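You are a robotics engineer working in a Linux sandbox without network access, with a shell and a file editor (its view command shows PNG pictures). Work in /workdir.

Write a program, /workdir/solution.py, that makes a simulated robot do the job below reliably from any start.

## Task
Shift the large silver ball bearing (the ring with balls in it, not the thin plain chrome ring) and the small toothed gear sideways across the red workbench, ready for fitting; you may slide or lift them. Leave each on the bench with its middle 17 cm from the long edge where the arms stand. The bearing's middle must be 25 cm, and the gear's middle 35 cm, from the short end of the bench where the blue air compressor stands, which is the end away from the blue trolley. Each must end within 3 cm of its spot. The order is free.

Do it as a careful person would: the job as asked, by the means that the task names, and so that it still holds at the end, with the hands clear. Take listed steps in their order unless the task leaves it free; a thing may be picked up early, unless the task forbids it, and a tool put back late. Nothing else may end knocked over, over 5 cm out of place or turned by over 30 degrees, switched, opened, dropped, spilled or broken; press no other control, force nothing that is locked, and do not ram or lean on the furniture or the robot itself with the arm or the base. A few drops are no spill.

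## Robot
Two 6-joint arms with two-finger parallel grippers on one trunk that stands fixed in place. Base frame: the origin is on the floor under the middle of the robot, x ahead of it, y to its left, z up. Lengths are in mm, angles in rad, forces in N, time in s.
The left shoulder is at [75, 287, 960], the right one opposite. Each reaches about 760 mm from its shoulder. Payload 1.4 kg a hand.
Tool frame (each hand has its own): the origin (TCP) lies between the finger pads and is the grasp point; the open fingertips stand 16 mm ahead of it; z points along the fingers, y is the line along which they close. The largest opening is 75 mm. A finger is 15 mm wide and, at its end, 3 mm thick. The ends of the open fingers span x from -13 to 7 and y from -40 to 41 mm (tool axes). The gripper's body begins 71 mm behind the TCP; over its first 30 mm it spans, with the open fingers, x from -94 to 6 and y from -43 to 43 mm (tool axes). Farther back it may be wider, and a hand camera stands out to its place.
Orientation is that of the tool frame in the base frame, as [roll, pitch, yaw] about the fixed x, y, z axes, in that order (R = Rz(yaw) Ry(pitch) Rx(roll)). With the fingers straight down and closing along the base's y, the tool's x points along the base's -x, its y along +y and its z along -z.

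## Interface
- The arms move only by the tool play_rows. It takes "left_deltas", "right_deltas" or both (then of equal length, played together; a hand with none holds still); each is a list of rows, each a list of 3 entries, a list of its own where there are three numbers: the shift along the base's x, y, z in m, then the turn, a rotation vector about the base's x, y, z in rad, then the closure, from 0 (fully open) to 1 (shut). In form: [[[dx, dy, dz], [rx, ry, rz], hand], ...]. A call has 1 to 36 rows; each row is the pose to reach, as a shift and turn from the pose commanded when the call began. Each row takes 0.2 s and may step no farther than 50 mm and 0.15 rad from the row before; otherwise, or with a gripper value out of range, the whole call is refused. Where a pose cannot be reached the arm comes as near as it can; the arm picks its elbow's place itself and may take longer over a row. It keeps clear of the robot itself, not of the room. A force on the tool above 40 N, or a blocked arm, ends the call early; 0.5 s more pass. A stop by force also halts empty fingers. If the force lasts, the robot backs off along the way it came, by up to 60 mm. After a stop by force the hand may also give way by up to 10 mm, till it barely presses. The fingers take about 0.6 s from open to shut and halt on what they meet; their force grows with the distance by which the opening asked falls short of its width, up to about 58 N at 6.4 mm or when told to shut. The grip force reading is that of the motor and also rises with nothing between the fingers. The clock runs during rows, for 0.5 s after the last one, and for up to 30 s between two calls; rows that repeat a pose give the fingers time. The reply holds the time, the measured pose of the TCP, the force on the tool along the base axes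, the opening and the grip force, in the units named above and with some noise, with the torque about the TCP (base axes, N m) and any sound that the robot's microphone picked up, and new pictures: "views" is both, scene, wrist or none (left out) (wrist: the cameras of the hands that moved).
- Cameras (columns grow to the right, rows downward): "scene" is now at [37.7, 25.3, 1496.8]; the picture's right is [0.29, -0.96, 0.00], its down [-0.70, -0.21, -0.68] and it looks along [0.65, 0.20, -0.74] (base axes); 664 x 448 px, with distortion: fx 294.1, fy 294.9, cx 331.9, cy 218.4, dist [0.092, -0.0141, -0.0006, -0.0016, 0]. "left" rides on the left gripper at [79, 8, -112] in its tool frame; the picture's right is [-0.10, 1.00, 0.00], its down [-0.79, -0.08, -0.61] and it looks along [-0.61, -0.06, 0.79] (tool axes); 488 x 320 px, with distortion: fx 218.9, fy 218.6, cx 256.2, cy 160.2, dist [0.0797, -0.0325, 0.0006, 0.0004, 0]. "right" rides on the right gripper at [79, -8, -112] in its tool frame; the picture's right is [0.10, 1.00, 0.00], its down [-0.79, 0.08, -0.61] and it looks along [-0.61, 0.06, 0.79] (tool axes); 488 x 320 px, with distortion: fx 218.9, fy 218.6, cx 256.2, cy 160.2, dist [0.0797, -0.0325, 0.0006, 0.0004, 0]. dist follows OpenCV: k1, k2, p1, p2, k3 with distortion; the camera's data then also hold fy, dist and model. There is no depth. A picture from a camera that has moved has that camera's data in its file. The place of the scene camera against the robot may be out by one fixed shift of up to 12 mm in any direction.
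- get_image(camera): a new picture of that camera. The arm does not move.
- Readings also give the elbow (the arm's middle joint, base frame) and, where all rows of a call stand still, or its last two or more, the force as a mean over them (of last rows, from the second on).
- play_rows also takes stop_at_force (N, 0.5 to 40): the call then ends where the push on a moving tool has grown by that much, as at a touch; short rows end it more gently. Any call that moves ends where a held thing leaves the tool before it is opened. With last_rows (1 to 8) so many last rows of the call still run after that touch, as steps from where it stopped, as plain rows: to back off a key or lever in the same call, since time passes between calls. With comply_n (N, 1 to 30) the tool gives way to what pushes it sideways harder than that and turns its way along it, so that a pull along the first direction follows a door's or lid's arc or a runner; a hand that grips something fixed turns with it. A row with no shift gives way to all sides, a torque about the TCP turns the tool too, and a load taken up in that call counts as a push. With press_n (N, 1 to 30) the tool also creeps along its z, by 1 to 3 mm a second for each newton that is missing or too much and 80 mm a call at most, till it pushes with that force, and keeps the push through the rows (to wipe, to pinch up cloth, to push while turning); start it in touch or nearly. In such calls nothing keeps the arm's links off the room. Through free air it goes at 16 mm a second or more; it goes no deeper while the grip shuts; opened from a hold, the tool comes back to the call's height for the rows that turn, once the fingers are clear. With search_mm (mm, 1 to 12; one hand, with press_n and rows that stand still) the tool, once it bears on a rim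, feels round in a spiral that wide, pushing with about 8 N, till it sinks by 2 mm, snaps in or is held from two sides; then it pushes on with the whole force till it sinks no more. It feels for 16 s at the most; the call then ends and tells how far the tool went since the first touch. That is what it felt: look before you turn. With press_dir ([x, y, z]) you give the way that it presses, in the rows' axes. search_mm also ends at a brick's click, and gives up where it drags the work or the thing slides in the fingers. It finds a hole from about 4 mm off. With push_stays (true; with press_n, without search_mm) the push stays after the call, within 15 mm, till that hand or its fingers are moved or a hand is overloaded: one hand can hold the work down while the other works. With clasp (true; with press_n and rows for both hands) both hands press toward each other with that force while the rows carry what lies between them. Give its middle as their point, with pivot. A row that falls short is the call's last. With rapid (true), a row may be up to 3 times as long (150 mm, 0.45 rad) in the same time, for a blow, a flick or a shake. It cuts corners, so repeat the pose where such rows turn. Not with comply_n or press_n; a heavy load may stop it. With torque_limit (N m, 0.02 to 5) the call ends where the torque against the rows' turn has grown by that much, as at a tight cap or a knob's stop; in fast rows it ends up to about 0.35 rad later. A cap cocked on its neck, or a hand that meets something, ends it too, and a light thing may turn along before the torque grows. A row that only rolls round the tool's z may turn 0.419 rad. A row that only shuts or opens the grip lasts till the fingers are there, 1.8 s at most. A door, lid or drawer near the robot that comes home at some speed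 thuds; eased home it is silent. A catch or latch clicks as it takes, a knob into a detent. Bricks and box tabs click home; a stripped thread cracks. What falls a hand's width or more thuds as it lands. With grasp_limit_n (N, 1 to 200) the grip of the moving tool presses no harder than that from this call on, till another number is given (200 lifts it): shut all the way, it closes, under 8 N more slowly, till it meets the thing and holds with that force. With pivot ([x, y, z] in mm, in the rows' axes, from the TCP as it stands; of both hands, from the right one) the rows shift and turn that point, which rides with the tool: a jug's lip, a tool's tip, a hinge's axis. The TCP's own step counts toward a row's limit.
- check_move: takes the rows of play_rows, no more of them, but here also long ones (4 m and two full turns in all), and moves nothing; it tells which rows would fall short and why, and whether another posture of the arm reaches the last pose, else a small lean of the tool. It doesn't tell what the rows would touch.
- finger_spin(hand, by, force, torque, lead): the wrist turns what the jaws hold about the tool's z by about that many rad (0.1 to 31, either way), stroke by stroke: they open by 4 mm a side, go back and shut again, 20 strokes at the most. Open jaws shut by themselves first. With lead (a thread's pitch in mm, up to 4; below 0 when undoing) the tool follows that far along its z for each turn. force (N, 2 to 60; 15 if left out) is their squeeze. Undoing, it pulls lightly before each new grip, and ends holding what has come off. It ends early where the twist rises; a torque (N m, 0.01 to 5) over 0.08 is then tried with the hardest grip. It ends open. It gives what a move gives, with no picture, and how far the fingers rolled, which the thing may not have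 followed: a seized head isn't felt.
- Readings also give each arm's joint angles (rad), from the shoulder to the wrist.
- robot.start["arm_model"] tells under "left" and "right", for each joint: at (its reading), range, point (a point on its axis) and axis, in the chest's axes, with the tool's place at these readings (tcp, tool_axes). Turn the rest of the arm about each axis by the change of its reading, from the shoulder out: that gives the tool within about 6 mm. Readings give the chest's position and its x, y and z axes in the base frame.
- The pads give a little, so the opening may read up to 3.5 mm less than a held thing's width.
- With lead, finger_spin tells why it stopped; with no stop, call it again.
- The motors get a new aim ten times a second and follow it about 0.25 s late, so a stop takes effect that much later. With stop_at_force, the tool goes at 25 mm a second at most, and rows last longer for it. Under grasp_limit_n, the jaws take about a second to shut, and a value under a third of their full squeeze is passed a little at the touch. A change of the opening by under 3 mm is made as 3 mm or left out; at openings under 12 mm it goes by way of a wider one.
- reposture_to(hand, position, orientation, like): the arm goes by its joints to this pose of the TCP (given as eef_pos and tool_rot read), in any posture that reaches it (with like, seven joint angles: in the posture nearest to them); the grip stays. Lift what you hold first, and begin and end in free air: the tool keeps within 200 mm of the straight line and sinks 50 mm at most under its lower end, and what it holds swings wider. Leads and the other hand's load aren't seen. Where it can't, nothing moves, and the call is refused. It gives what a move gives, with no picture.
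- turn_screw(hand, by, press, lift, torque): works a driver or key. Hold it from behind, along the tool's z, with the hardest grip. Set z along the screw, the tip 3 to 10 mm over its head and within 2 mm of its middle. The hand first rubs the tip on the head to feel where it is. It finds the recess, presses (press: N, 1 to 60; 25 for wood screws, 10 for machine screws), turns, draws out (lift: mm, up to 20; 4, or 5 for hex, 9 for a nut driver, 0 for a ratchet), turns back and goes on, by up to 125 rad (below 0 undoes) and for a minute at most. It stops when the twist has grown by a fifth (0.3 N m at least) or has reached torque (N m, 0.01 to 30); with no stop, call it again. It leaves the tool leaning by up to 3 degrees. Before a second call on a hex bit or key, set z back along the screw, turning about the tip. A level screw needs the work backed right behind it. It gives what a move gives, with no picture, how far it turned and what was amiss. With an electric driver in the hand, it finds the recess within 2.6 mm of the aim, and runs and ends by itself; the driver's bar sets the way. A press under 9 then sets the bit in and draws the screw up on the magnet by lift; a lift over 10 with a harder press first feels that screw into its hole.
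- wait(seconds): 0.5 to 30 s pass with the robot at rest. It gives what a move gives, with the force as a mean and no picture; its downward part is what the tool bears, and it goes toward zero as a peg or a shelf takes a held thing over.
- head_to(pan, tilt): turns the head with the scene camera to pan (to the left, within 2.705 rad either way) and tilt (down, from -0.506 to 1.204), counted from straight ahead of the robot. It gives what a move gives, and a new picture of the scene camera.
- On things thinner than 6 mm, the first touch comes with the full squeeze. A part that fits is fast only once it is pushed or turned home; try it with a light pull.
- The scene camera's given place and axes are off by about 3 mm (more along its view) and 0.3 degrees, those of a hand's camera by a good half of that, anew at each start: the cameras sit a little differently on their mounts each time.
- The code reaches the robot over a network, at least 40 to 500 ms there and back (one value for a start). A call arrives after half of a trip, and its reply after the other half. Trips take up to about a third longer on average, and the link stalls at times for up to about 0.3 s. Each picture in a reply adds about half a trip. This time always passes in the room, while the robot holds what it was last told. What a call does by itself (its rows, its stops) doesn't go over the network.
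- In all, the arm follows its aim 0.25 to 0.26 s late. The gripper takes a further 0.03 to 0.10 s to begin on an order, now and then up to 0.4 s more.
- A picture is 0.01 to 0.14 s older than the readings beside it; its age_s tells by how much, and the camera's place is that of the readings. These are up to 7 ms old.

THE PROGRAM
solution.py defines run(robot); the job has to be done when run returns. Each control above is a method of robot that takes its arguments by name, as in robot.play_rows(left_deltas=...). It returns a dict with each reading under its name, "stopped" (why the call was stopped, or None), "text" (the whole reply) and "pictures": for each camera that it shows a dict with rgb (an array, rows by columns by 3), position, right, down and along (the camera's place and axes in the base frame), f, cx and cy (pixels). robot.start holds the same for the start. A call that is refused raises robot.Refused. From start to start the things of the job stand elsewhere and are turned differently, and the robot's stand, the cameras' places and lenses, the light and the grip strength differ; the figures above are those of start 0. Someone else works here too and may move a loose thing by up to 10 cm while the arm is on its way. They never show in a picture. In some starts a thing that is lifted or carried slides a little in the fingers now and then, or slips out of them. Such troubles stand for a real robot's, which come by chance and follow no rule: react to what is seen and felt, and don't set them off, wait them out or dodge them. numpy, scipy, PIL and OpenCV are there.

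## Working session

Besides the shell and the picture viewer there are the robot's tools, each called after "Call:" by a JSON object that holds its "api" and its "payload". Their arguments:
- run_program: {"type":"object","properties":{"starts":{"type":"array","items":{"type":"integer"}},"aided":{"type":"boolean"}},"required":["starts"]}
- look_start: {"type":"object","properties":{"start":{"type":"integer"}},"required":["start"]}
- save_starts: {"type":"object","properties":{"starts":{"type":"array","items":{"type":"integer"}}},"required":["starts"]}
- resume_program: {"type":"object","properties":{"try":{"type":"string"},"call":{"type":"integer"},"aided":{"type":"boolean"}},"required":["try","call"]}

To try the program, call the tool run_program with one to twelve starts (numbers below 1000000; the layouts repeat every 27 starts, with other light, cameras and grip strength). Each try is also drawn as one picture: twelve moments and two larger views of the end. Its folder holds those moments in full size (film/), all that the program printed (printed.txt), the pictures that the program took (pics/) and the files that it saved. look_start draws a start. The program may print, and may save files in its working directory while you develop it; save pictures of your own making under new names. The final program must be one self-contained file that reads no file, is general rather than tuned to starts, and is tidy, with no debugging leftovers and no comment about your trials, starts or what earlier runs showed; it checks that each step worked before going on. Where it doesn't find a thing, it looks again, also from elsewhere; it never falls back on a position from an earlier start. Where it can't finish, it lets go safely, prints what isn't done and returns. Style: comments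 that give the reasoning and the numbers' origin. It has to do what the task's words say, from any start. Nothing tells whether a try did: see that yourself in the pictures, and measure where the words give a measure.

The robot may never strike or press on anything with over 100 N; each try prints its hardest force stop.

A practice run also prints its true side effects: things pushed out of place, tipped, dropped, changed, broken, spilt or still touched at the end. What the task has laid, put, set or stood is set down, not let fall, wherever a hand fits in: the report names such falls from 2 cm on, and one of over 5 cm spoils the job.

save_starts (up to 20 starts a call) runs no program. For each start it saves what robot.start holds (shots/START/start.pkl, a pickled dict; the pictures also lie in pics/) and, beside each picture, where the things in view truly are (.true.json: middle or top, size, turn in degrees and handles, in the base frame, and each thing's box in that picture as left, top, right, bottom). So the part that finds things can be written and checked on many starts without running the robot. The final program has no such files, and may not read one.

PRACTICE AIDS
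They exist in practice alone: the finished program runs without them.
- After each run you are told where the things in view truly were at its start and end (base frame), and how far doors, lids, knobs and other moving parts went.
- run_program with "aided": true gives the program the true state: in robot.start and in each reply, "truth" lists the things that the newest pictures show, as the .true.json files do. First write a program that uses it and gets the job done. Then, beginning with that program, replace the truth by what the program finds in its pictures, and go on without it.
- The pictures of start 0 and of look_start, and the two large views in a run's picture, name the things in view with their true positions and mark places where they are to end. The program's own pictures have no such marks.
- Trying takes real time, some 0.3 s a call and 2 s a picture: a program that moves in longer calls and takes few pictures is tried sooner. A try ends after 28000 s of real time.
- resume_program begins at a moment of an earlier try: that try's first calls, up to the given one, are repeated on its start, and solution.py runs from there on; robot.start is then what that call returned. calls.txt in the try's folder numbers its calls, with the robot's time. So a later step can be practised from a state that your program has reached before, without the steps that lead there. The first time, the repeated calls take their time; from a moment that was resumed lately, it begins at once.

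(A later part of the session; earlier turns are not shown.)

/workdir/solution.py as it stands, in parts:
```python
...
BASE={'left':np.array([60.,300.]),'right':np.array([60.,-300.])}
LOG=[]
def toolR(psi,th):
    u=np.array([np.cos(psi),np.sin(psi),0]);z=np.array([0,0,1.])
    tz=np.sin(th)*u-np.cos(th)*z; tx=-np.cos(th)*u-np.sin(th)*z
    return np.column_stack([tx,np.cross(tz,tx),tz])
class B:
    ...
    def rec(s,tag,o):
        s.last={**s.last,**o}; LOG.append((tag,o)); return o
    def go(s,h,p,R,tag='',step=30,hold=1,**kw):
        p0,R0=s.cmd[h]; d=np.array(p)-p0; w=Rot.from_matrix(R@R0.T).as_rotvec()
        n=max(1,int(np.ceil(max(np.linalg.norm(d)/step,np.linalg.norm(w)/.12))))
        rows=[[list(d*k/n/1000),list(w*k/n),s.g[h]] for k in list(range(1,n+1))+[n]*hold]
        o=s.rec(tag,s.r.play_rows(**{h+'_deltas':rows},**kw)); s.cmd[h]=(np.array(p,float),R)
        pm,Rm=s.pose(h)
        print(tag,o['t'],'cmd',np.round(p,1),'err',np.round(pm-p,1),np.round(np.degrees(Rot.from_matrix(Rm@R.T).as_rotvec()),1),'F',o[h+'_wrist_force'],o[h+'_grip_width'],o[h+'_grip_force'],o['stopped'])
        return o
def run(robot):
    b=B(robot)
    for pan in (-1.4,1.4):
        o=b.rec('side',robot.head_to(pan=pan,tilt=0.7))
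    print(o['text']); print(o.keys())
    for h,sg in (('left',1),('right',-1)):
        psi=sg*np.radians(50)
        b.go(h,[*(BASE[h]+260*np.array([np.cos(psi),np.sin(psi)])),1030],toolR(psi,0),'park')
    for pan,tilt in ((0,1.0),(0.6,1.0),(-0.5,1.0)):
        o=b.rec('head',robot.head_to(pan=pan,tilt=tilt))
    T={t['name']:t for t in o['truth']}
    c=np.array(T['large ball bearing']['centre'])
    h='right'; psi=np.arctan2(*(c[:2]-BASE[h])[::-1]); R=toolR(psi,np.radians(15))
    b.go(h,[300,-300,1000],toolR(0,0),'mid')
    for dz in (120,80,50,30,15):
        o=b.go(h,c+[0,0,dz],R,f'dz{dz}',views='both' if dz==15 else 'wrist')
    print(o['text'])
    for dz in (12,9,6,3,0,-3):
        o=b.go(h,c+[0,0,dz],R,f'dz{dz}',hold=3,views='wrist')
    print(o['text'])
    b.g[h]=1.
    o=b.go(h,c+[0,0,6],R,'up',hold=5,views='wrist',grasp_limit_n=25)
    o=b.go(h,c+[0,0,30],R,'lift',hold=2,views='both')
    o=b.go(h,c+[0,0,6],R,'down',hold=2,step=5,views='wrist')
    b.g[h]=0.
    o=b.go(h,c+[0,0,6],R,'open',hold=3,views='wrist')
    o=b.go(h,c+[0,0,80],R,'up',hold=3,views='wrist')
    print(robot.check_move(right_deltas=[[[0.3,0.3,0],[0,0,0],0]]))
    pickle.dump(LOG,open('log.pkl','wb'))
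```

View /workdir/m.png

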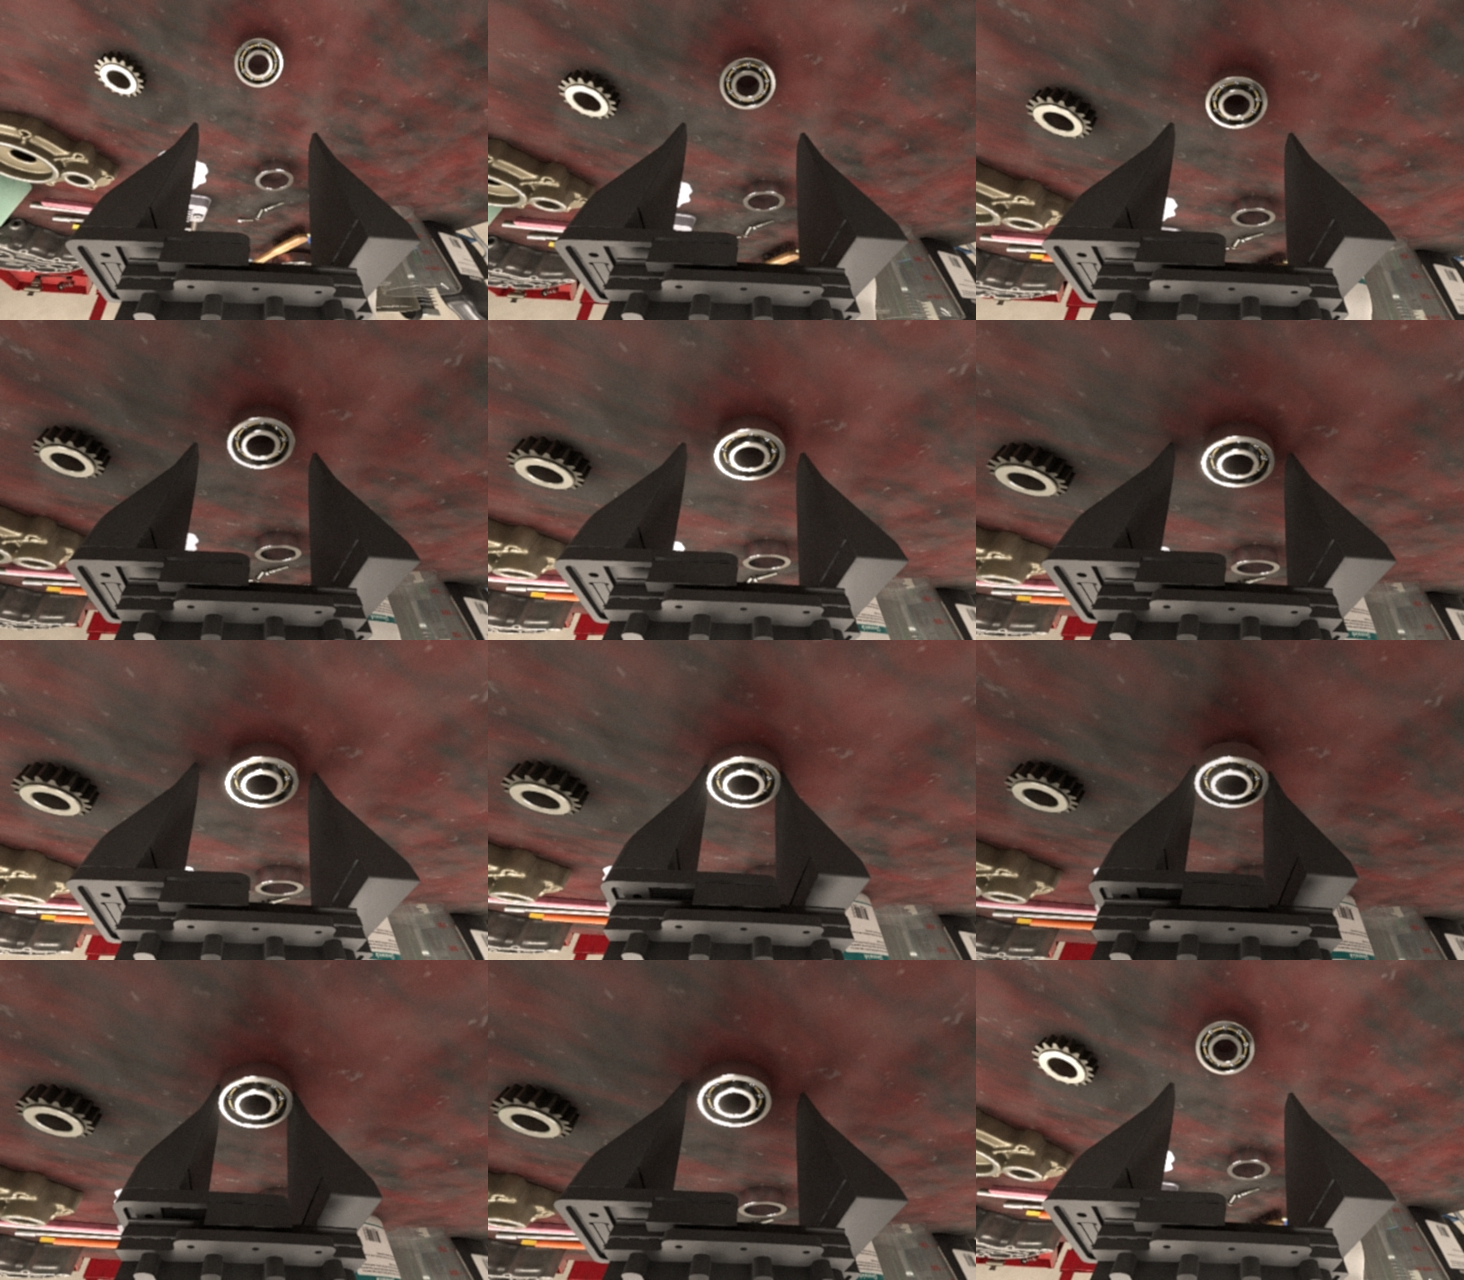

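View /workdir/m1.png

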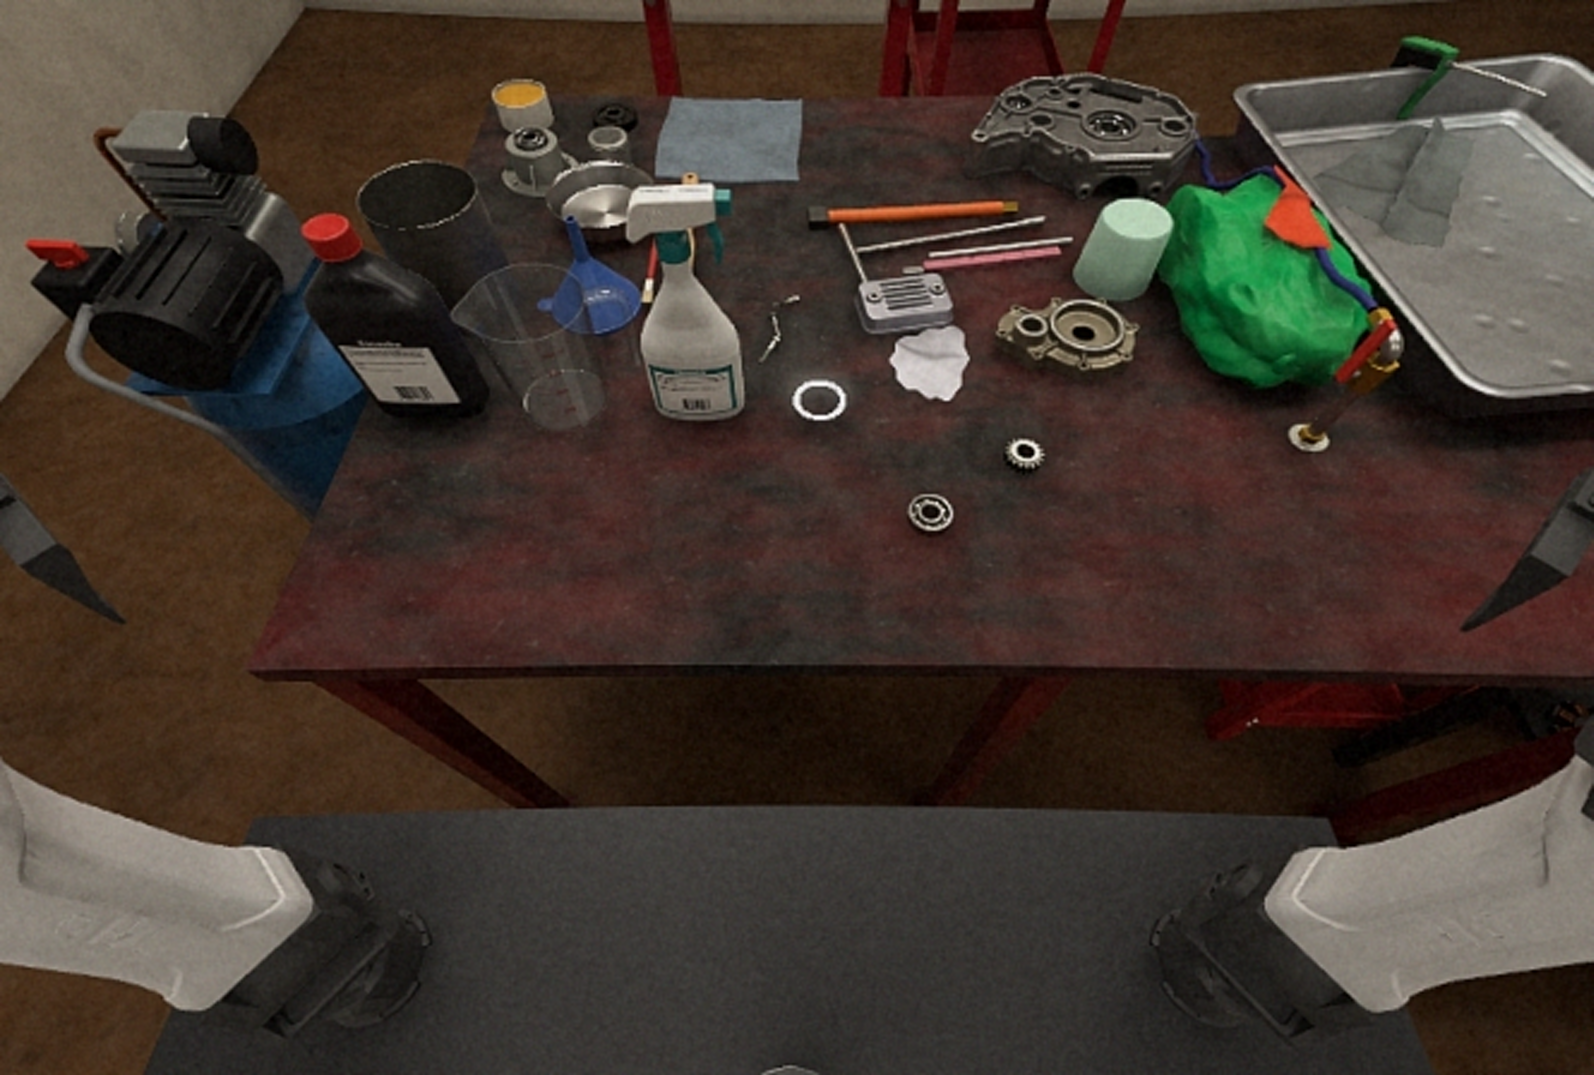

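```bash
cd /workdir; python3 - <<'E'
s=open('solution.py').read()
s=s[:s.index('def run(robot)')]+'''def run(robot):
    b=B(robot)
    for h,sg in (('left',1),('right',-1)):
        psi=sg*np.radians(55)
        b.go(h,[*(BASE[h]+260*np.array([np.cos(psi),np.sin(psi)])),1020],toolR(psi,np.radians(5)),'park')
    for pan,tilt in ((0.5,1.0),(-0.45,1.0),(0,1.0)):
        o=b.rec('head',robot.head_to(pan=pan,tilt=tilt))
    T={t['name']:t for t in o['truth']}
    h='right'
    b.go(h,[320,-300,1000],toolR(0,0.2),'mid')
    for name in ('large ball bearing','small gearbox gear'):
        c=np.array(T[name]['centre'])
        r=np.linalg.norm(c[:2]-BASE[h]); th=np.radians(np.clip(20+(r-530)/4.4,20,35))
        psi=np.arctan2(*(c[:2]-BASE[h])[::-1]); R=toolR(psi,th)
        for back in (100,40,10):
            o=b.go(h,c+[0,0,10]-back*R[:,2],R,f'{name}:{back}',views='wrist')
            T.update({t['name']:t for t in o['truth']})
            if np.linalg.norm(np.array(T[name]['centre'])-c)>3:
                print('MOVED',name,c,T[name]['centre']); break
        else:
            o=b.go(h,c+[0,0,-2],R,f'{name}:touch',step=6,hold=2,views='wrist')
        b.go(h,c+[0,0,10]-100*R[:,2],R,'up')
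    pickle.dump(LOG,open('log.pkl','wb'))
'''
open('solution.py','w').write(s)
E
```

```text
(no output)
```

Call:
{"api": "run_program", "payload": {"starts": [1,2,3,6,8,11,16,23], "aided": true}}

```text
start 1: the program ran to its end; ended at 32 s after 16 calls; force stops 0; side effects: none; picture: runs/005_start1/film.png
truly, at the start (base frame, mm): large ball bearing middle [473.0, -352.0, 857.0], turned -29.0 degrees; red workbench top [655.0, -325.0, 850.0], turned 90.0 degrees; small gearbox gear middle [540.0, -180.0, 857.0], turned -95.0 degrees; chrome collar middle [610.0, -80.0, 860.0], turned 90.0 degrees; degreaser spray middle [620.0, 60.0, 985.0], turned 90.0 degrees; degreaser spray trigger middle [620.0, 24.0, 1075.0], turned to -0.0 degrees (shut 0.0, open 20.0); measuring jug middle [630.0, 210.0, 922.0], turned -70.0 degrees; white rag middle [690.0, -219.0, 850.0], its own corners [[751.0, -262.0, 851.0], [727.0, -182.0, 850.0], [648.0, -185.0, 850.0], [630.0, -240.0, 850.0]], 100% lying open
truly, at the end (base frame, mm): large ball bearing middle [473.0, -352.0, 857.0], turned -29.0 degrees; red workbench top [655.0, -325.0, 850.0], turned 90.0 degrees; small gearbox gear middle [540.0, -180.0, 857.0], turned -95.0 degrees; chrome collar middle [610.0, -80.0, 860.0], turned 90.0 degrees; white rag middle [690.0, -219.0, 850.0], its own corners [[751.0, -262.0, 851.0], [727.0, -182.0, 850.0], [648.0, -185.0, 850.0], [630.0, -240.0, 850.0]], 100% lying open; degreaser spray trigger middle [620.0, 24.0, 1075.0], turned to -0.0 degrees (shut 0.0, open 20.0); degreaser spray middle [620.0, 60.0, 985.0], turned 90.0 degrees; long flange bolt middle [706.0, -18.0, 856.0], turned 155.0 degrees; valve cover middle [785.0, -193.0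, 865.0], turned 100.0 degrees; magneto cover middle [716.0, -388.0, 870.0], turned 95.0 degrees; medium flange bolt middle [751.0, -25.0, 856.0], turned -170.0 degrees; short flange bolt middle [796.0, -38.0, 856.0], turned 110.0 degrees; pink tyre lever middle [873.0, -306.0, 856.0], turned 98.0 degrees; air valve middle [562.0, -601.0, 976.0], turned to 0.0 degrees (shut 0.0, open 90.0); tee-handle wrench middle [915.0, -264.0, 857.0], turned 103.0 degrees; clutch push rod middle [900.0, -335.0, 855.0], turned 98.0 degrees
truly, parts that move: degreaser spray trigger turns from 0 (shut) to 20 (open) degrees: -0 at the start, -0 to -0 on the way, -0 at the end; air valve turns from 0 (shut) to 90 (open) degrees: 0 at the start, 0 to 0 on the way, 0 at the end
park 3.8 cmd [ 209.1  513.  1020. ] err [-1.5 -1.4 -1.5] [0.  0.4 0.2] F [-2.1, -5.1, -3.7] 75.0 0.1 None
park 7.3 cmd [ 209.1 -513.  1020. ] err [ 1.2  2.1 -0.7] [-0.3  0.2 -0.1] F [-2.2, 4.8, -3.8] 75.0 0.1 None
mid 14.9 cmd [ 320 -300 1000] err [-1.7 -0.6 -3. ] [ 0.2  0.3 -0.5] F [-1.8, -0.5, -1.9] 75.0 0.1 None
large ball bearing:100 16.7 cmd [ 439.1 -347.7  961. ] err [-2.7  2.1  1. ] [0.2 0.1 0.1] F [-5.5, 1.2, -1.4] 75.0 0.1 None
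large ball bearing:40 18.3 cmd [ 459.4 -350.3  904.6] err [1.5 1.7 5.1] [ 0.1 -0.5  0.1] F [-0.6, -0.1, 1.4] 75.0 0.1 None
large ball bearing:10 19.4 cmd [ 469.6 -351.6  876.4] err [ 2.1 -0.5  4.3] [ 0.1 -0.4 -0.1] F [0.2, 0.9, 1.8] 75.0 0.1 None
large ball bearing:touch 21.4 cmd [ 473. -352.  855.] err [ 1.3  0.4 15.2] [ 0.1 -0.6  0.1] F [-1.4, 0.5, 6.4] 74.9 0.1 None
up 23.1 cmd [ 439.1 -347.7  961. ] err [-3.3  1.4 -4.3] [0.3 0.8 0. ] F [-0.3, 0.5, -1.1] 75.0 0.0 None
small gearbox gear:100 25.2 cmd [ 506.8 -188.3  961. ] err [ 0.2 -0.6  3.3] [ 0.2 -0.3 -0.2] F [-6.6, -1.7, -2.1] 75.0 0.1 None
small gearbox gear:40 26.9 cmd [ 526.7 -183.3  904.6] err [1.  0.1 4.8] [ 0.1 -0.5 -0.1] F [-6.3, -2.0, 0.8] 75.0 0.1 None
small gearbox gear:10 28.1 cmd [ 536.7 -180.8  876.4] err [0.2 0.4 6.3] [ 0.1 -0.4 -0.1] F [-3.8, -0.4, 0.4] 75.0 0.1 None
small gearbox gear:touch 30.0 cmd [ 540. -180.  855.] err [ 1.1  0.  16. ] [ 0.2 -0.8 -0.1] F [-1.3, -0.7, 5.4] 74.9 0.1 None
up 31.8 cmd [ 506.8 -188.3  961. ] err [-0.1 -0.4 -8.9] [-0.2  1.1 -0.1] F [-2.2, -0.4, -3.0] 75.0 0.0 None

start 2: the program ran to its end; ended at 35 s after 16 calls; force stops 0; side effects: none; picture: runs/005_start2/film.png
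truly, at the start (base frame, mm): large ball bearing middle [422.0, -260.0, 857.0], turned 2.0 degrees; red workbench top [655.0, -275.0, 850.0], turned 90.0 degrees; small gearbox gear middle [463.0, -349.0, 857.0], turned 54.0 degrees; air valve middle [562.0, -551.0, 976.0], turned to 0.0 degrees (shut 0.0, open 90.0); degreaser spray trigger middle [620.0, 74.0, 1075.0], turned to -0.0 degrees (shut 0.0, open 20.0); degreaser spray middle [620.0, 110.0, 985.0], turned 90.0 degrees; chrome collar middle [610.0, -30.0, 860.0], turned 90.0 degrees; measuring jug middle [630.0, 260.0, 922.0], turned -70.0 degrees
truly, at the end (base frame, mm): large ball bearing middle [422.0, -260.0, 857.0], turned 2.0 degrees; red workbench top [655.0, -275.0, 850.0], turned 90.0 degrees; small gearbox gear middle [463.0, -349.0, 857.0], turned 54.0 degrees; air valve middle [562.0, -551.0, 976.0], turned to 0.0 degrees (shut 0.0, open 90.0); magneto cover middle [716.0, -338.0, 870.0], turned 95.0 degrees; white rag middle [690.0, -169.0, 850.0], its own corners [[751.0, -212.0, 851.0], [727.0, -132.0, 850.0], [648.0, -135.0, 850.0], [630.0, -190.0, 850.0]], 100% lying open; chrome collar middle [610.0, -30.0, 860.0], turned 90.0 degrees; lid middle [620.0, 420.0, 1065.0], turned 90.0 degrees; motor oil bottle middle [620.0, 420.0, 961.0], turned 90.0 degrees; green plastic bag middle [778.0, -561.0, 903.0], turned 92.0 degrees; valve cover middle [785.0, -143.0, 865.0], turned 100.0 degrees; pale green tub middle [845.0, -426.0, 893.0], turned 90.0 degrees
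truly, parts that move: air valve turns from 0 (shut) to 90 (open) degrees: 0 at the start, 0 to 0 on the way, 0 at the end; degreaser spray trigger turns from 0 (shut) to 20 (open) degrees: -0 at the start, -0 to -0 on the way, -0 at the end
park 3.9 cmd [ 209.1  513.  1020. ] err [ 1.1 -1.6  0. ] [ 0.2  0.2 -0.1] F [-1.2, -3.0, -2.0] 75.0 0.1 None
park 6.8 cmd [ 209.1 -513.  1020. ] err [-0.  -0.6 -0.7] [0.2 0.4 0.5] F [1.8, -2.0, 2.5] 75.0 0.0 None
mid 15.6 cmd [ 320 -300 1000] err [-4.3 -0.4 -2. ] [ 0.3  0.6 -0.3] F [-2.8, -0.3, -2.5] 75.0 0.0 None
large ball bearing:100 17.3 cmd [ 388.  -263.8  961. ] err [ 0.6 -1.1  3.6] [ 0.2 -0.5 -0.4] F [-0.3, -0.3, 2.4] 75.0 0.1 None
large ball bearing:40 19.2 cmd [ 408.4 -261.5  904.6] err [ 1.3 -0.5  3.7] [ 0.3 -0.8 -0.1] F [-0.4, -1.9, 2.4] 75.0 0.1 None
large ball bearing:10 20.6 cmd [ 418.6 -260.4  876.4] err [0.9 0.9 2.4] [ 0.3 -0.6  0. ] F [0.5, -0.3, 1.8] 75.0 0.0 None
large ball bearing:touch 22.9 cmd [ 422. -260.  855.] err [ 0.8  0.  12.8] [ 0.2 -0.8 -0.1] F [-0.3, 1.0, 9.4] 75.0 0.1 None
up 25.0 cmd [ 388.  -263.8  961. ] err [-1.   0.3 -5.4] [ 0.   0.6 -0.1] F [-0.2, -0.1, -0.9] 75.0 0.1 None
small gearbox gear:100 26.9 cmd [ 429.  -344.9  961. ] err [-1.4  2.2  0.4] [-0.1 -0.2  0.3] F [-4.1, 0.8, -1.8] 75.0 0.0 None
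small gearbox gear:40 28.7 cmd [ 449.4 -347.3  904.6] err [0.3 1.7 4.4] [-0.2 -0.6  0.2] F [0.5, 0.4, 2.1] 75.0 0.0 None
small gearbox gear:10 30.2 cmd [ 459.6 -348.6  876.4] err [0.6 1.7 4.3] [-0.1 -0.4  0.3] F [-1.6, -0.4, 0.4] 75.0 0.1 None
small gearbox gear:touch 32.5 cmd [ 463. -349.  855.] err [ 0.3  1.6 13. ] [-0.2 -0.7  0.2] F [-1.5, 1.1, 6.3] 75.0 0.0 None
up 34.5 cmd [ 429.  -344.9  961. ] err [-0.5  1.1 -5. ] [0.  0.8 0.1] F [2.3, 0.2, -1.1] 75.0 0.0 None

start 3: the program ran to its end; ended at 33 s after 16 calls; force stops 0; side effects: none; picture: runs/005_start3/film.png
truly, at the start (base frame, mm): large ball bearing middle [508.0, -389.0, 857.0], turned -92.0 degrees; red workbench top [755.0, -375.0, 850.0], turned 90.0 degrees; small gearbox gear middle [576.0, -341.0, 857.0], turned 162.0 degrees
truly, at the end (base frame, mm): large ball bearing middle [508.0, -389.0, 857.0], turned -92.0 degrees; red workbench top [755.0, -375.0, 850.0], turned 90.0 degrees; small gearbox gear middle [576.0, -341.0, 857.0], turned 162.0 degrees; white rag middle [790.0, -269.0, 850.0], its own corners [[851.0, -312.0, 851.0], [827.0, -232.0, 850.0], [748.0, -235.0, 850.0], [730.0, -290.0, 850.0]], 100% lying open; chrome collar middle [710.0, -130.0, 860.0], turned 90.0 degrees; magneto cover middle [816.0, -438.0, 870.0], turned 95.0 degrees; air valve middle [662.0, -651.0, 976.0], turned to 0.0 degrees (shut 0.0, open 90.0); valve cover middle [885.0, -243.0, 865.0], turned 100.0 degrees; degreaser spray trigger middle [720.0, -26.0, 1075.0], turned to -0.0 degrees (shut 0.0, open 20.0); long flange bolt middle [806.0, -67.0, 856.0], turned 155.0 degrees; degreaser spray middle [720.0, 10.0, 985.0], turned 90.0 degrees; medium flange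 bolt middle [851.0, -75.0, 856.0], turned -170.0 degrees; pink tyre lever middle [973.0, -356.0, 856.0], turned 98.0 degrees; pale green tub middle [945.0, -526.0, 893.0], turned 90.0 degrees
truly, parts that move: air valve turns from 0 (shut) to 90 (open) degrees: 0 at the start, 0 to 0 on the way, 0 at the end; degreaser spray trigger turns from 0 (shut) to 20 (open) degrees: -0 at the start, -0 to -0 on the way, -0 at the end
park 4.0 cmd [ 209.1  513.  1020. ] err [0.3 0.5 0.5] [-0.   0.3  0.1] F [-0.7, -1.5, 0.0] 75.0 0.0 None
park 7.4 cmd [ 209.1 -513.  1020. ] err [-0.9  1.6 -0.8] [ 0.1  0.3 -0.1] F [-1.0, 3.3, -2.6] 75.0 0.0 None
mid 15.3 cmd [ 320 -300 1000] err [-4.3  1.  -0.2] [ 0.2  0.3 -0.1] F [-2.0, 0.0, -2.3] 75.0 0.1 None
large ball bearing:100 17.5 cmd [ 474.5 -382.3  961. ] err [-2.3  1.2  2.1] [0.  0.3 0.3] F [-5.4, 1.4, -2.2] 75.0 0.0 None
large ball bearing:40 19.1 cmd [ 494.6 -386.3  904.6] err [1.4 0.  6.7] [-0.1 -0.6  0.3] F [-1.9, 0.6, 3.0] 75.0 0.0 None
large ball bearing:10 20.3 cmd [ 504.6 -388.3  876.4] err [ 1.7 -0.1  7.1] [-0.1 -0.5  0.2] F [0.2, 0.1, 1.2] 75.0 0.1 None
large ball bearing:touch 22.4 cmd [ 508. -389.  855.] err [ 2.3  0.1 13.4] [-0.1 -0.9  0.3] F [1.5, -0.4, 5.4] 74.9 0.1 None
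up 24.2 cmd [ 474.5 -382.3  961. ] err [-0.8 -1.1 -7.4] [0.1 0.8 0. ] F [-5.4, 2.4, -3.4] 75.0 0.2 None
small gearbox gear:100 25.7 cmd [ 541.9 -338.3  961. ] err [-0.8 -2.3  3.3] [ 0.2 -0.5 -0.2] F [-6.8, 0.0, -3.1] 75.0 0.1 None
small gearbox gear:40 27.4 cmd [ 562.4 -339.9  904.6] err [ 0.9 -1.3  8. ] [ 0.1 -0.7 -0.1] F [-2.0, 0.2, 1.4] 75.0 0.0 None
small gearbox gear:10 28.6 cmd [ 572.6 -340.7  876.4] err [ 0.1 -0.9  4.4] [ 0.2 -0.  -0.1] F [-4.3, 0.8, 0.4] 75.0 0.1 None
small gearbox gear:touch 30.6 cmd [ 576. -341.  855.] err [ 1.7 -1.4 13.5] [ 0.  -0.8 -0.1] F [-0.1, -0.8, 4.0] 75.0 0.2 None
up 32.5 cmd [ 541.9 -338.3  961. ] err [ 0.9 -0.8 -9. ] [ 0.2  0.9 -0. ] F [4.4, 0.2, -0.7] 75.0 0.2 None

start 6: the program ran to its end; ended at 30 s after 16 calls; force stops 0; side effects: none; picture: runs/005_start6/film.png
truly, at the start (base frame, mm): large ball bearing middle [378.0, -254.0, 857.0], turned -68.0 degrees; small gearbox gear middle [452.0, -341.0, 857.0], turned 178.0 degrees; lid middle [670.0, 320.0, 1065.0], turned 90.0 degrees; motor oil bottle middle [670.0, 320.0, 961.0], turned 90.0 degrees; measuring jug middle [680.0, 160.0, 922.0], turned -70.0 degrees; chrome collar middle [660.0, -130.0, 860.0], turned 90.0 degrees; degreaser spray trigger middle [670.0, -26.0, 1075.0], turned to -0.0 degrees (shut 0.0, open 20.0); degreaser spray middle [670.0, 10.0, 985.0], turned 90.0 degrees
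truly, at the end (base frame, mm): large ball bearing middle [378.0, -254.0, 857.0], turned -68.0 degrees; red workbench top [705.0, -375.0, 850.0], turned 90.0 degrees; small gearbox gear middle [452.0, -341.0, 857.0], turned 178.0 degrees; chrome collar middle [660.0, -130.0, 860.0], turned 90.0 degrees; white rag middle [740.0, -269.0, 850.0], its own corners [[801.0, -312.0, 851.0], [777.0, -232.0, 850.0], [698.0, -235.0, 850.0], [680.0, -290.0, 850.0]], 100% lying open; air valve middle [612.0, -651.0, 976.0], turned to 0.0 degrees (shut 0.0, open 90.0); magneto cover middle [766.0, -438.0, 870.0], turned 95.0 degrees; degreaser spray trigger middle [670.0, -26.0, 1075.0], turned to -0.0 degrees (shut 0.0, open 20.0); degreaser spray middle [670.0, 10.0, 985.0], turned 90.0 degrees; valve cover middle [835.0, -243.0, 865.0], turned 100.0 degrees; long flange bolt middle [756.0, -68.0, 856.0], turned 155.0 degrees
truly, parts that move: degreaser spray trigger turns from 0 (shut) to 20 (open) degrees: -0 at the start, -0 to -0 on the way, -0 at the end; air valve turns from 0 (shut) to 90 (open) degrees: 0 at the start, 0 to 0 on the way, 0 at the end
park 2.6 cmd [ 209.1  513.  1020. ] err [-2.2 -2.5 -0.1] [ 0.1  0.2 -0.7] F [-1.7, -1.4, -1.6] 74.9 0.0 None
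park 5.9 cmd [ 209.1 -513.  1020. ] err [-2.4  3.4  0.7] [-0.   0.4 -0.2] F [-2.0, 4.2, -3.0] 74.9 0.1 None
mid 13.4 cmd [ 320 -300 1000] err [-2.1 -0.1  0. ] [ 0.3  0.2 -0.2] F [-3.8, -0.8, -3.6] 74.9 0.1 None
large ball bearing:100 14.9 cmd [ 344.2 -258.9  961. ] err [ 0.6  0.3 -0.7] [ 0.4  0.6 -0.2] F [3.5, 0.4, 2.1] 74.9 0.1 None
large ball bearing:40 16.4 cmd [ 364.5 -256.   904.6] err [1.1 0.6 3.8] [ 0.5 -0.4 -0.1] F [-3.1, -0.4, 1.5] 74.9 0.1 None
large ball bearing:10 17.6 cmd [ 374.6 -254.5  876.4] err [1.1 0.8 3.6] [ 0.5 -0.2 -0.1] F [0.2, 0.4, 2.1] 74.9 0.0 None
large ball bearing:touch 19.7 cmd [ 378. -254.  855.] err [ 0.6  0.4 12.4] [ 0.5 -0.4  0.1] F [-1.2, -0.7, 10.1] 74.9 0.1 None
up 21.5 cmd [ 344.2 -258.9  961. ] err [-1.3  0.5 -6. ] [0.3 0.7 0.1] F [0.1, -0.3, -1.9] 74.9 0.0 None
small gearbox gear:100 23.1 cmd [ 418.  -337.4  961. ] err [-1.3  1.5 -0.2] [-0.  -0.3  0.4] F [-3.8, 1.5, -1.4] 74.9 0.0 None
small gearbox gear:40 24.7 cmd [ 438.4 -339.6  904.6] err [1.3 1.2 4.9] [ 0.  -0.5  0.3] F [-0.3, -0.1, 1.3] 74.9 0.2 None
small gearbox gear:10 25.8 cmd [ 448.6 -340.6  876.4] err [1.  1.5 4.1] [ 0.1 -0.3  0.3] F [-0.2, -0.7, 1.3] 74.9 0.1 None
small gearbox gear:touch 27.9 cmd [ 452. -341.  855.] err [ 0.8  1.2 12.5] [ 0.  -0.6  0.2] F [-1.1, 0.1, 6.9] 74.9 0.1 None
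up 29.7 cmd [ 418.  -337.4  961. ] err [-1.8  1.5 -6.4] [0.2 0.9 0.2] F [0.5, -0.3, -2.0] 74.9 0.1 None

start 8: the program ran to its end; ended at 27 s after 16 calls; force stops 0; side effects: none; picture: runs/005_start8/film.png
truly, at the start (base frame, mm): large ball bearing middle [486.0, -265.0, 857.0], turned 12.0 degrees; red workbench top [655.0, -375.0, 850.0], turned 90.0 degrees; small gearbox gear middle [498.0, -359.0, 857.0], turned -69.0 degrees; lid middle [620.0, 320.0, 1065.0], turned 90.0 degrees; motor oil bottle middle [620.0, 320.0, 961.0], turned 90.0 degrees; measuring jug middle [630.0, 160.0, 922.0], turned -70.0 degrees; degreaser spray middle [620.0, 10.0, 985.0], turned 90.0 degrees
truly, at the end (base frame, mm): large ball bearing middle [486.0, -265.0, 857.0], turned 12.0 degrees; red workbench top [655.0, -375.0, 850.0], turned 90.0 degrees; small gearbox gear middle [498.0, -359.0, 857.0], turned -69.0 degrees; white rag middle [690.0, -269.0, 850.0], its own corners [[751.0, -312.0, 851.0], [727.0, -232.0, 850.0], [648.0, -235.0, 850.0], [630.0, -290.0, 850.0]], 100% lying open; chrome collar middle [610.0, -130.0, 860.0], turned 90.0 degrees; magneto cover middle [716.0, -438.0, 870.0], turned 95.0 degrees; valve cover middle [785.0, -243.0, 865.0], turned 100.0 degrees; degreaser spray trigger middle [620.0, -26.0, 1075.0], turned to -0.0 degrees (shut 0.0, open 20.0); long flange bolt middle [706.0, -68.0, 856.0], turned 155.0 degrees; degreaser spray middle [620.0, 10.0, 985.0], turned 90.0 degrees; medium flange bolt middle [751.0, -75.0, 856.0], turned -170.0 degrees; pink tyre lever middle [873.0, -356.0, 856.0], turned 98.0 degrees; pale green tub middle [845.0, -526.0, 893.0], turned 90.0 degrees; short flange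 bolt middle [796.0, -88.0, 856.0], turned 110.0 degrees; green plastic bag middle [778.0, -661.0, 903.0], turned 92.0 degrees; clutch push rod middle [900.0, -385.0, 855.0], turned 98.0 degrees
truly, parts that move: air valve turns from 0 (shut) to 90 (open) degrees: 0 at the start, 0 to 0 on the way, 0 at the end; degreaser spray trigger turns from 0 (shut) to 20 (open) degrees: -0 at the start, -0 to -0 on the way, -0 at the end
park 2.6 cmd [ 209.1  513.  1020. ] err [-2.7 -2.2  0.7] [-0.1  0.4 -0.4] F [-2.5, -3.4, -2.8] 75.0 0.0 None
park 5.0 cmd [ 209.1 -513.  1020. ] err [ 1.9 -0.6 -0.2] [0.3 0.3 0.7] F [0.9, -2.8, 1.0] 75.0 0.0 None
mid 12.2 cmd [ 320 -300 1000] err [-1.4 -0.7 -1.6] [ 0.3  0.2 -0.4] F [-4.5, 0.9, -2.7] 75.0 0.1 None
large ball bearing:100 14.0 cmd [ 451.9 -267.8  961. ] err [-3.7 -2.3  1.3] [ 0.3  0.3 -0.4] F [-5.1, -0.9, -1.1] 75.0 0.1 None
large ball bearing:40 15.5 cmd [ 472.4 -266.1  904.6] err [ 1.  -1.6  4.9] [ 0.3 -0.5 -0.3] F [-0.4, -0.5, 1.3] 75.0 0.0 None
large ball bearing:10 16.5 cmd [ 482.6 -265.3  876.4] err [ 0.9 -1.7  4. ] [ 0.3 -0.4 -0.3] F [-0.1, -0.9, 1.6] 75.0 0.2 None
large ball bearing:touch 18.4 cmd [ 486. -265.  855.] err [ 1.3 -1.4 13.9] [ 0.2 -0.6 -0.4] F [-0.2, -0.1, 6.2] 74.9 0.1 None
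up 20.0 cmd [ 451.9 -267.8  961. ] err [-0.3 -0.9 -7.2] [ 0.1  0.9 -0.2] F [4.2, 0.0, -1.2] 75.0 0.0 None
small gearbox gear:100 21.4 cmd [ 464.1 -354.4  961. ] err [-1.7  1.5  1.8] [-0.1 -0.6  0.2] F [-3.2, 1.4, -1.2] 75.0 0.0 None
small gearbox gear:40 22.9 cmd [ 484.4 -357.2  904.6] err [1.7 1.1 5.6] [-0.1 -0.8  0.2] F [0.3, 0.0, 1.1] 75.0 0.0 None
small gearbox gear:10 23.9 cmd [ 494.6 -358.5  876.4] err [0.6 0.7 4.3] [-0.1 -0.6  0.2] F [1.4, 0.6, 1.6] 75.0 0.2 None
small gearbox gear:touch 25.8 cmd [ 498. -359.  855.] err [ 0.3  0.8 13.9] [-0.1 -0.8  0.2] F [-2.3, 1.2, 5.6] 74.9 0.1 None
up 27.4 cmd [ 464.1 -354.4  961. ] err [-0.7  1.  -6.6] [0.1 0.7 0.2] F [-1.0, 0.2, -2.3] 75.0 0.0 None

start 11: the program ran to its end; ended at 29 s after 16 calls; force stops 0; side effects: none; picture: runs/005_start11/film.png
truly, at the start (base frame, mm): large ball bearing middle [478.0, -350.0, 857.0], turned -45.0 degrees; red workbench top [755.0, -375.0, 850.0], turned 90.0 degrees; small gearbox gear middle [622.0, -380.0, 857.0], turned -119.0 degrees; lid middle [720.0, 320.0, 1065.0], turned 90.0 degrees; motor oil bottle middle [720.0, 320.0, 961.0], turned 90.0 degrees
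truly, at the end (base frame, mm): large ball bearing middle [478.0, -350.0, 857.0], turned -45.0 degrees; red workbench top [755.0, -375.0, 850.0], turned 90.0 degrees; small gearbox gear middle [622.0, -380.0, 857.0], turned -119.0 degrees; white rag middle [790.0, -269.0, 850.0], its own corners [[851.0, -313.0, 851.0], [827.0, -232.0, 850.0], [748.0, -235.0, 850.0], [729.0, -291.0, 850.0]], 100% lying open; magneto cover middle [815.0, -439.0, 870.0], turned 95.0 degrees; chrome collar middle [710.0, -130.0, 860.0], turned 90.0 degrees; valve cover middle [885.0, -244.0, 865.0], turned 100.0 degrees; degreaser spray trigger middle [720.0, -27.0, 1075.0], turned to -0.0 degrees (shut 0.0, open 20.0); long flange bolt middle [806.0, -68.0, 856.0], turned 155.0 degrees; pale green tub middle [945.0, -526.0, 893.0], turned 90.0 degrees; pink tyre lever middle [973.0, -356.0, 856.0], turned 98.0 degrees; degreaser spray middle [720.0, 10.0, 985.0], turned 90.0 degrees; green plastic bag middle [878.0, -662.0, 903.0], turned 92.0 degrees; medium flange bolt middle [851.0, -75.0, 856.0], turned -170.0 degrees; clutch push rod middle [1000.0, -385.0, 855.0], turned 98.0 degrees; short flange bolt middle [896.0, -88.0, 856.0], turned 110.0 degrees
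truly, parts that move: air valve turns from 0 (shut) to 90 (open) degrees: 0 at the start, 0 to 0 on the way, 0 at the end; degreaser spray trigger turns from 0 (shut) to 20 (open) degrees: -0 at the start, -0 to -0 on the way, -0 at the end
park 2.6 cmd [ 209.1  513.  1020. ] err [-3.1 -2.3 -0.2] [-0.1  0.5 -0.3] F [-1.7, -2.6, -2.5] 75.0 0.1 None
park 5.1 cmd [ 209.1 -513.  1020. ] err [ 1.2 -0.3 -0.9] [0.4 0.2 0.4] F [2.9, -2.9, 1.2] 75.0 0.0 None
mid 12.9 cmd [ 320 -300 1000] err [-3.3  0.4 -1.5] [ 0.4  0.6 -0. ] F [-3.1, -0.2, -2.0] 75.0 0.2 None
large ball bearing:100 14.7 cmd [ 444.  -345.9  961. ] err [-3.1  2.   0.1] [-0.   0.5  0.3] F [-4.0, 1.0, -1.6] 75.0 0.1 None
large ball bearing:40 16.3 cmd [ 464.4 -348.4  904.6] err [0.9 0.8 5. ] [-0.1 -0.4  0.2] F [0.5, -0.2, 1.6] 75.0 0.0 None
large ball bearing:10 17.4 cmd [ 474.6 -349.6  876.4] err [-0.1  0.9  4.6] [-0.1 -0.2  0.2] F [-1.0, 0.6, 1.0] 75.0 0.1 None
large ball bearing:touch 19.3 cmd [ 478. -350.  855.] err [ 0.2  0.7 11. ] [-0.1 -0.4  0.2] F [-1.7, -0.3, 4.8] 75.0 0.1 None
up 21.1 cmd [ 444.  -345.9  961. ] err [-0.4  0.6 -5.9] [0.  0.9 0.2] F [0.2, 0.4, -1.1] 75.0 0.1 None
small gearbox gear:100 22.9 cmd [ 574.7 -373.3  954.8] err [-0.8  1.9  3.8] [-0.1 -0.4  0.2] F [-8.1, 1.5, -3.3] 75.0 0.0 None
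small gearbox gear:40 24.2 cmd [ 603.1 -377.3  902.1] err [-3.4  2.   3. ] [-0.   0.5  0.2] F [-13.2, 1.2, -2.1] 75.0 0.1 None
small gearbox gear:10 25.4 cmd [ 617.3 -379.3  875.8] err [-2.5  1.8  4.2] [-0.   0.4  0.3] F [-8.4, 1.6, -0.8] 75.0 0.0 None
small gearbox gear:touch 27.3 cmd [ 622. -380.  855.] err [ 1.8  1.1 10.8] [-0.2 -0.7  0.2] F [5.2, -0.5, 3.7] 75.0 0.0 None
up 29.1 cmd [ 574.7 -373.3  954.8] err [ 1.2  1.2 -6.3] [0.  0.7 0.2] F [2.3, -0.4, -1.1] 75.0 0.2 None

start 16: the program ran to its end; ended at 32 s after 16 calls; force stops 0; side effects: none; picture: runs/005_start16/film.png
truly, at the start (base frame, mm): large ball bearing middle [313.0, -193.0, 857.0], turned 128.0 degrees; red workbench top [655.0, -275.0, 850.0], turned 90.0 degrees; small gearbox gear middle [473.0, -246.0, 857.0], turned 77.0 degrees; air valve middle [562.0, -551.0, 976.0], turned to 0.0 degrees (shut 0.0, open 90.0); degreaser spray trigger middle [620.0, 73.0, 1075.0], turned to -0.0 degrees (shut 0.0, open 20.0); degreaser spray middle [620.0, 110.0, 985.0], turned 90.0 degrees; chrome collar middle [610.0, -30.0, 860.0], turned 90.0 degrees; measuring jug middle [630.0, 260.0, 922.0], turned -70.0 degrees
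truly, at the end (base frame, mm): large ball bearing middle [313.0, -193.0, 857.0], turned 128.0 degrees; red workbench top [655.0, -275.0, 850.0], turned 90.0 degrees; small gearbox gear middle [473.0, -246.0, 857.0], turned 77.0 degrees; white rag middle [690.0, -169.0, 850.0], its own corners [[751.0, -213.0, 851.0], [727.0, -132.0, 850.0], [648.0, -135.0, 850.0], [629.0, -191.0, 850.0]], 100% lying open; chrome collar middle [610.0, -30.0, 860.0], turned 90.0 degrees; magneto cover middle [715.0, -339.0, 870.0], turned 95.0 degrees; valve cover middle [785.0, -144.0, 865.0], turned 100.0 degrees; degreaser spray trigger middle [620.0, 73.0, 1075.0], turned to -0.0 degrees (shut 0.0, open 20.0); long flange bolt middle [706.0, 32.0, 856.0], turned 155.0 degrees; degreaser spray middle [620.0, 110.0, 985.0], turned 90.0 degrees; lid middle [620.0, 420.0, 1065.0], turned 90.0 degrees; medium flange bolt middle [751.0, 25.0, 856.0], turned -170.0 degrees; motor oil bottle middle [620.0, 420.0, 961.0], turned 90.0 degrees; pale green tub middle [845.0, -426.0, 893.0], turned 90.0 degrees; pink tyre lever middle [873.0, -256.0, 856.0], turned 98.0 degrees
truly, parts that move: air valve turns from 0 (shut) to 90 (open) degrees: 0 at the start, 0 to 0 on the way, 0 at the end; degreaser spray trigger turns from 0 (shut) to 20 (open) degrees: -0 at the start, -0 to -0 on the way, -0 at the end
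park 3.6 cmd [ 209.1  513.  1020. ] err [-1.4 -2.3 -0.4] [0.1 0.4 0. ] F [-2.1, -2.4, -2.2] 74.9 0.1 None
park 6.4 cmd [ 209.1 -513.  1020. ] err [ 1.4  0.4 -0.7] [0.3 0.3 0.4] F [2.5, -2.0, 1.2] 74.9 0.1 None
mid 14.2 cmd [ 320 -300 1000] err [-3.  -0.3 -2. ] [ 0.5  0.3 -0.7] F [-3.1, -0.5, -1.9] 74.9 0.0 None
large ball bearing:100 16.0 cmd [ 281.5 -206.3  961. ] err [-0.8  0.3 -0.4] [ 0.2  0.5 -0. ] F [2.2, 0.7, 1.9] 74.9 0.1 None
large ball bearing:40 17.6 cmd [ 300.4 -198.3  904.6] err [0.1 0.7 4.4] [ 0.5 -0.2 -0. ] F [0.2, -0.2, 1.4] 74.9 0.0 None
large ball bearing:10 19.0 cmd [ 309.8 -194.3  876.4] err [ 1.2 -0.3  3. ] [ 0.5 -0.2 -0.1] F [-0.1, 0.3, 1.8] 74.9 0.1 None
large ball bearing:touch 21.1 cmd [ 313. -193.  855.] err [-0.4  0.  13.7] [ 0.5 -0.2 -0. ] F [-3.8, -3.2, 13.5] 74.9 0.1 None
up 22.9 cmd [ 281.5 -206.3  961. ] err [-0.7  0.2 -3.1] [0.1 0.7 0.1] F [0.5, -0.2, -2.9] 74.9 0.1 None
small gearbox gear:100 25.1 cmd [ 439.1 -250.4  961. ] err [-0.8  1.8  0.2] [ 0.2 -0.4  0.8] F [-4.1, 0.1, -2.1] 74.9 0.1 None
small gearbox gear:40 26.8 cmd [ 459.4 -247.8  904.6] err [1.8 2.1 6.3] [ 0.3 -0.6  0.7] F [-0.1, 0.7, 1.6] 74.9 0.0 None
small gearbox gear:10 28.0 cmd [ 469.6 -246.4  876.4] err [3.1 1.9 6.5] [ 0.3 -0.6  0.6] F [-0.5, 0.8, 1.4] 74.9 0.0 None
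small gearbox gear:touch 30.0 cmd [ 473. -246.  855.] err [ 1.6  1.4 13.9] [ 0.3 -0.7  0.6] F [-0.1, 0.6, 6.3] 74.9 0.0 None
up 31.8 cmd [ 439.1 -250.4  961. ] err [-0.9  0.7 -6.2] [0.1 0.9 0.5] F [1.9, 0.3, -1.6] 74.9 0.0 None

start 23: the program ran to its end; ended at 32 s after 16 calls; force stops 0; side effects: none; picture: runs/005_start23/film.png
truly, at the start (base frame, mm): large ball bearing middle [546.0, -181.0, 857.0], turned -27.0 degrees; red workbench top [705.0, -325.0, 850.0], turned 90.0 degrees; small gearbox gear middle [478.0, -371.0, 857.0], turned 147.0 degrees; degreaser spray trigger middle [670.0, 24.0, 1075.0], turned to -0.0 degrees (shut 0.0, open 20.0); degreaser spray middle [670.0, 60.0, 985.0], turned 90.0 degrees; chrome collar middle [660.0, -80.0, 860.0], turned 90.0 degrees; measuring jug middle [680.0, 210.0, 922.0], turned -70.0 degrees
truly, at the end (base frame, mm): large ball bearing middle [546.0, -181.0, 857.0], turned -27.0 degrees; red workbench top [705.0, -325.0, 850.0], turned 90.0 degrees; small gearbox gear middle [478.0, -371.0, 857.0], turned 147.0 degrees; air valve middle [612.0, -601.0, 976.0], turned to 0.0 degrees (shut 0.0, open 90.0); magneto cover middle [766.0, -388.0, 870.0], turned 95.0 degrees; white rag middle [740.0, -219.0, 850.0], its own corners [[801.0, -262.0, 851.0], [777.0, -182.0, 850.0], [698.0, -185.0, 850.0], [680.0, -240.0, 850.0]], 100% lying open; chrome collar middle [660.0, -80.0, 860.0], turned 90.0 degrees; valve cover middle [835.0, -193.0, 865.0], turned 100.0 degrees
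truly, parts that move: degreaser spray trigger turns from 0 (shut) to 20 (open) degrees: -0 at the start, -0 to -0 on the way, -0 at the end; air valve turns from 0 (shut) to 90 (open) degrees: 0 at the start, 0 to 0 on the way, 0 at the end
park 4.0 cmd [ 209.1  513.  1020. ] err [-0.5 -2.  -0.4] [0.1 0.2 0.1] F [-1.4, -2.8, -1.8] 75.0 0.0 None
park 7.2 cmd [ 209.1 -513.  1020. ] err [-2.4  3.1 -0.1] [-0.1  0.2  0.2] F [-0.8, 3.1, -1.6] 75.0 0.0 None
mid 14.6 cmd [ 320 -300 1000] err [-4.1  0.1 -2.3] [ 0.3  0.2 -0.4] F [-2.2, -0.7, -2.6] 75.0 0.1 None
large ball bearing:100 17.0 cmd [ 512.8 -189.1  961. ] err [ 1.9 -2.3  3.2] [ 0.3 -0.5 -0.6] F [-10.9, -3.7, -3.9] 75.0 0.0 None
large ball bearing:40 18.5 cmd [ 532.7 -184.3  904.6] err [ 1.7 -1.3  6.9] [ 0.2 -0.6 -0.5] F [1.3, -0.4, 2.0] 75.0 0.1 None
large ball bearing:10 19.6 cmd [ 542.7 -181.8  876.4] err [ 1.4 -1.3  5. ] [ 0.2 -0.4 -0.4] F [-5.0, -1.1, 0.0] 75.0 0.1 None
large ball bearing:touch 21.4 cmd [ 546. -181.  855.] err [ 2.4 -1.  15. ] [ 0.4 -0.8 -0.4] F [2.4, -0.4, 5.4] 74.9 0.0 None
up 23.1 cmd [ 512.8 -189.1  961. ] err [-1.2 -1.1 -8.2] [-0.1  1.1 -0.3] F [1.0, 0.4, -1.8] 75.0 0.0 None
small gearbox gear:100 25.3 cmd [ 444.3 -365.3  961. ] err [ 1.5 -0.6 -2.3] [-0.2  0.7  0. ] F [5.1, -0.2, 1.4] 75.0 0.0 None
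small gearbox gear:40 26.8 cmd [ 464.5 -368.7  904.6] err [1.8 0.1 4.7] [-0.3 -0.6  0.1] F [0.6, 0.3, 2.1] 75.0 0.0 None
small gearbox gear:10 27.9 cmd [ 474.6 -370.4  876.4] err [2.4 0.2 5.7] [-0.3 -0.6  0.1] F [1.1, -0.6, 1.5] 75.0 0.0 None
small gearbox gear:touch 29.8 cmd [ 478. -371.  855.] err [ 0.2  0.5 15.1] [-0.3 -0.8  0.1] F [-2.4, -0.2, 5.7] 74.9 0.0 None
up 31.5 cmd [ 444.3 -365.3  961. ] err [-2.2  0.4 -6.1] [-0.1  0.8 -0. ] F [-0.2, 0.9, -2.3] 75.0 0.1 None
```

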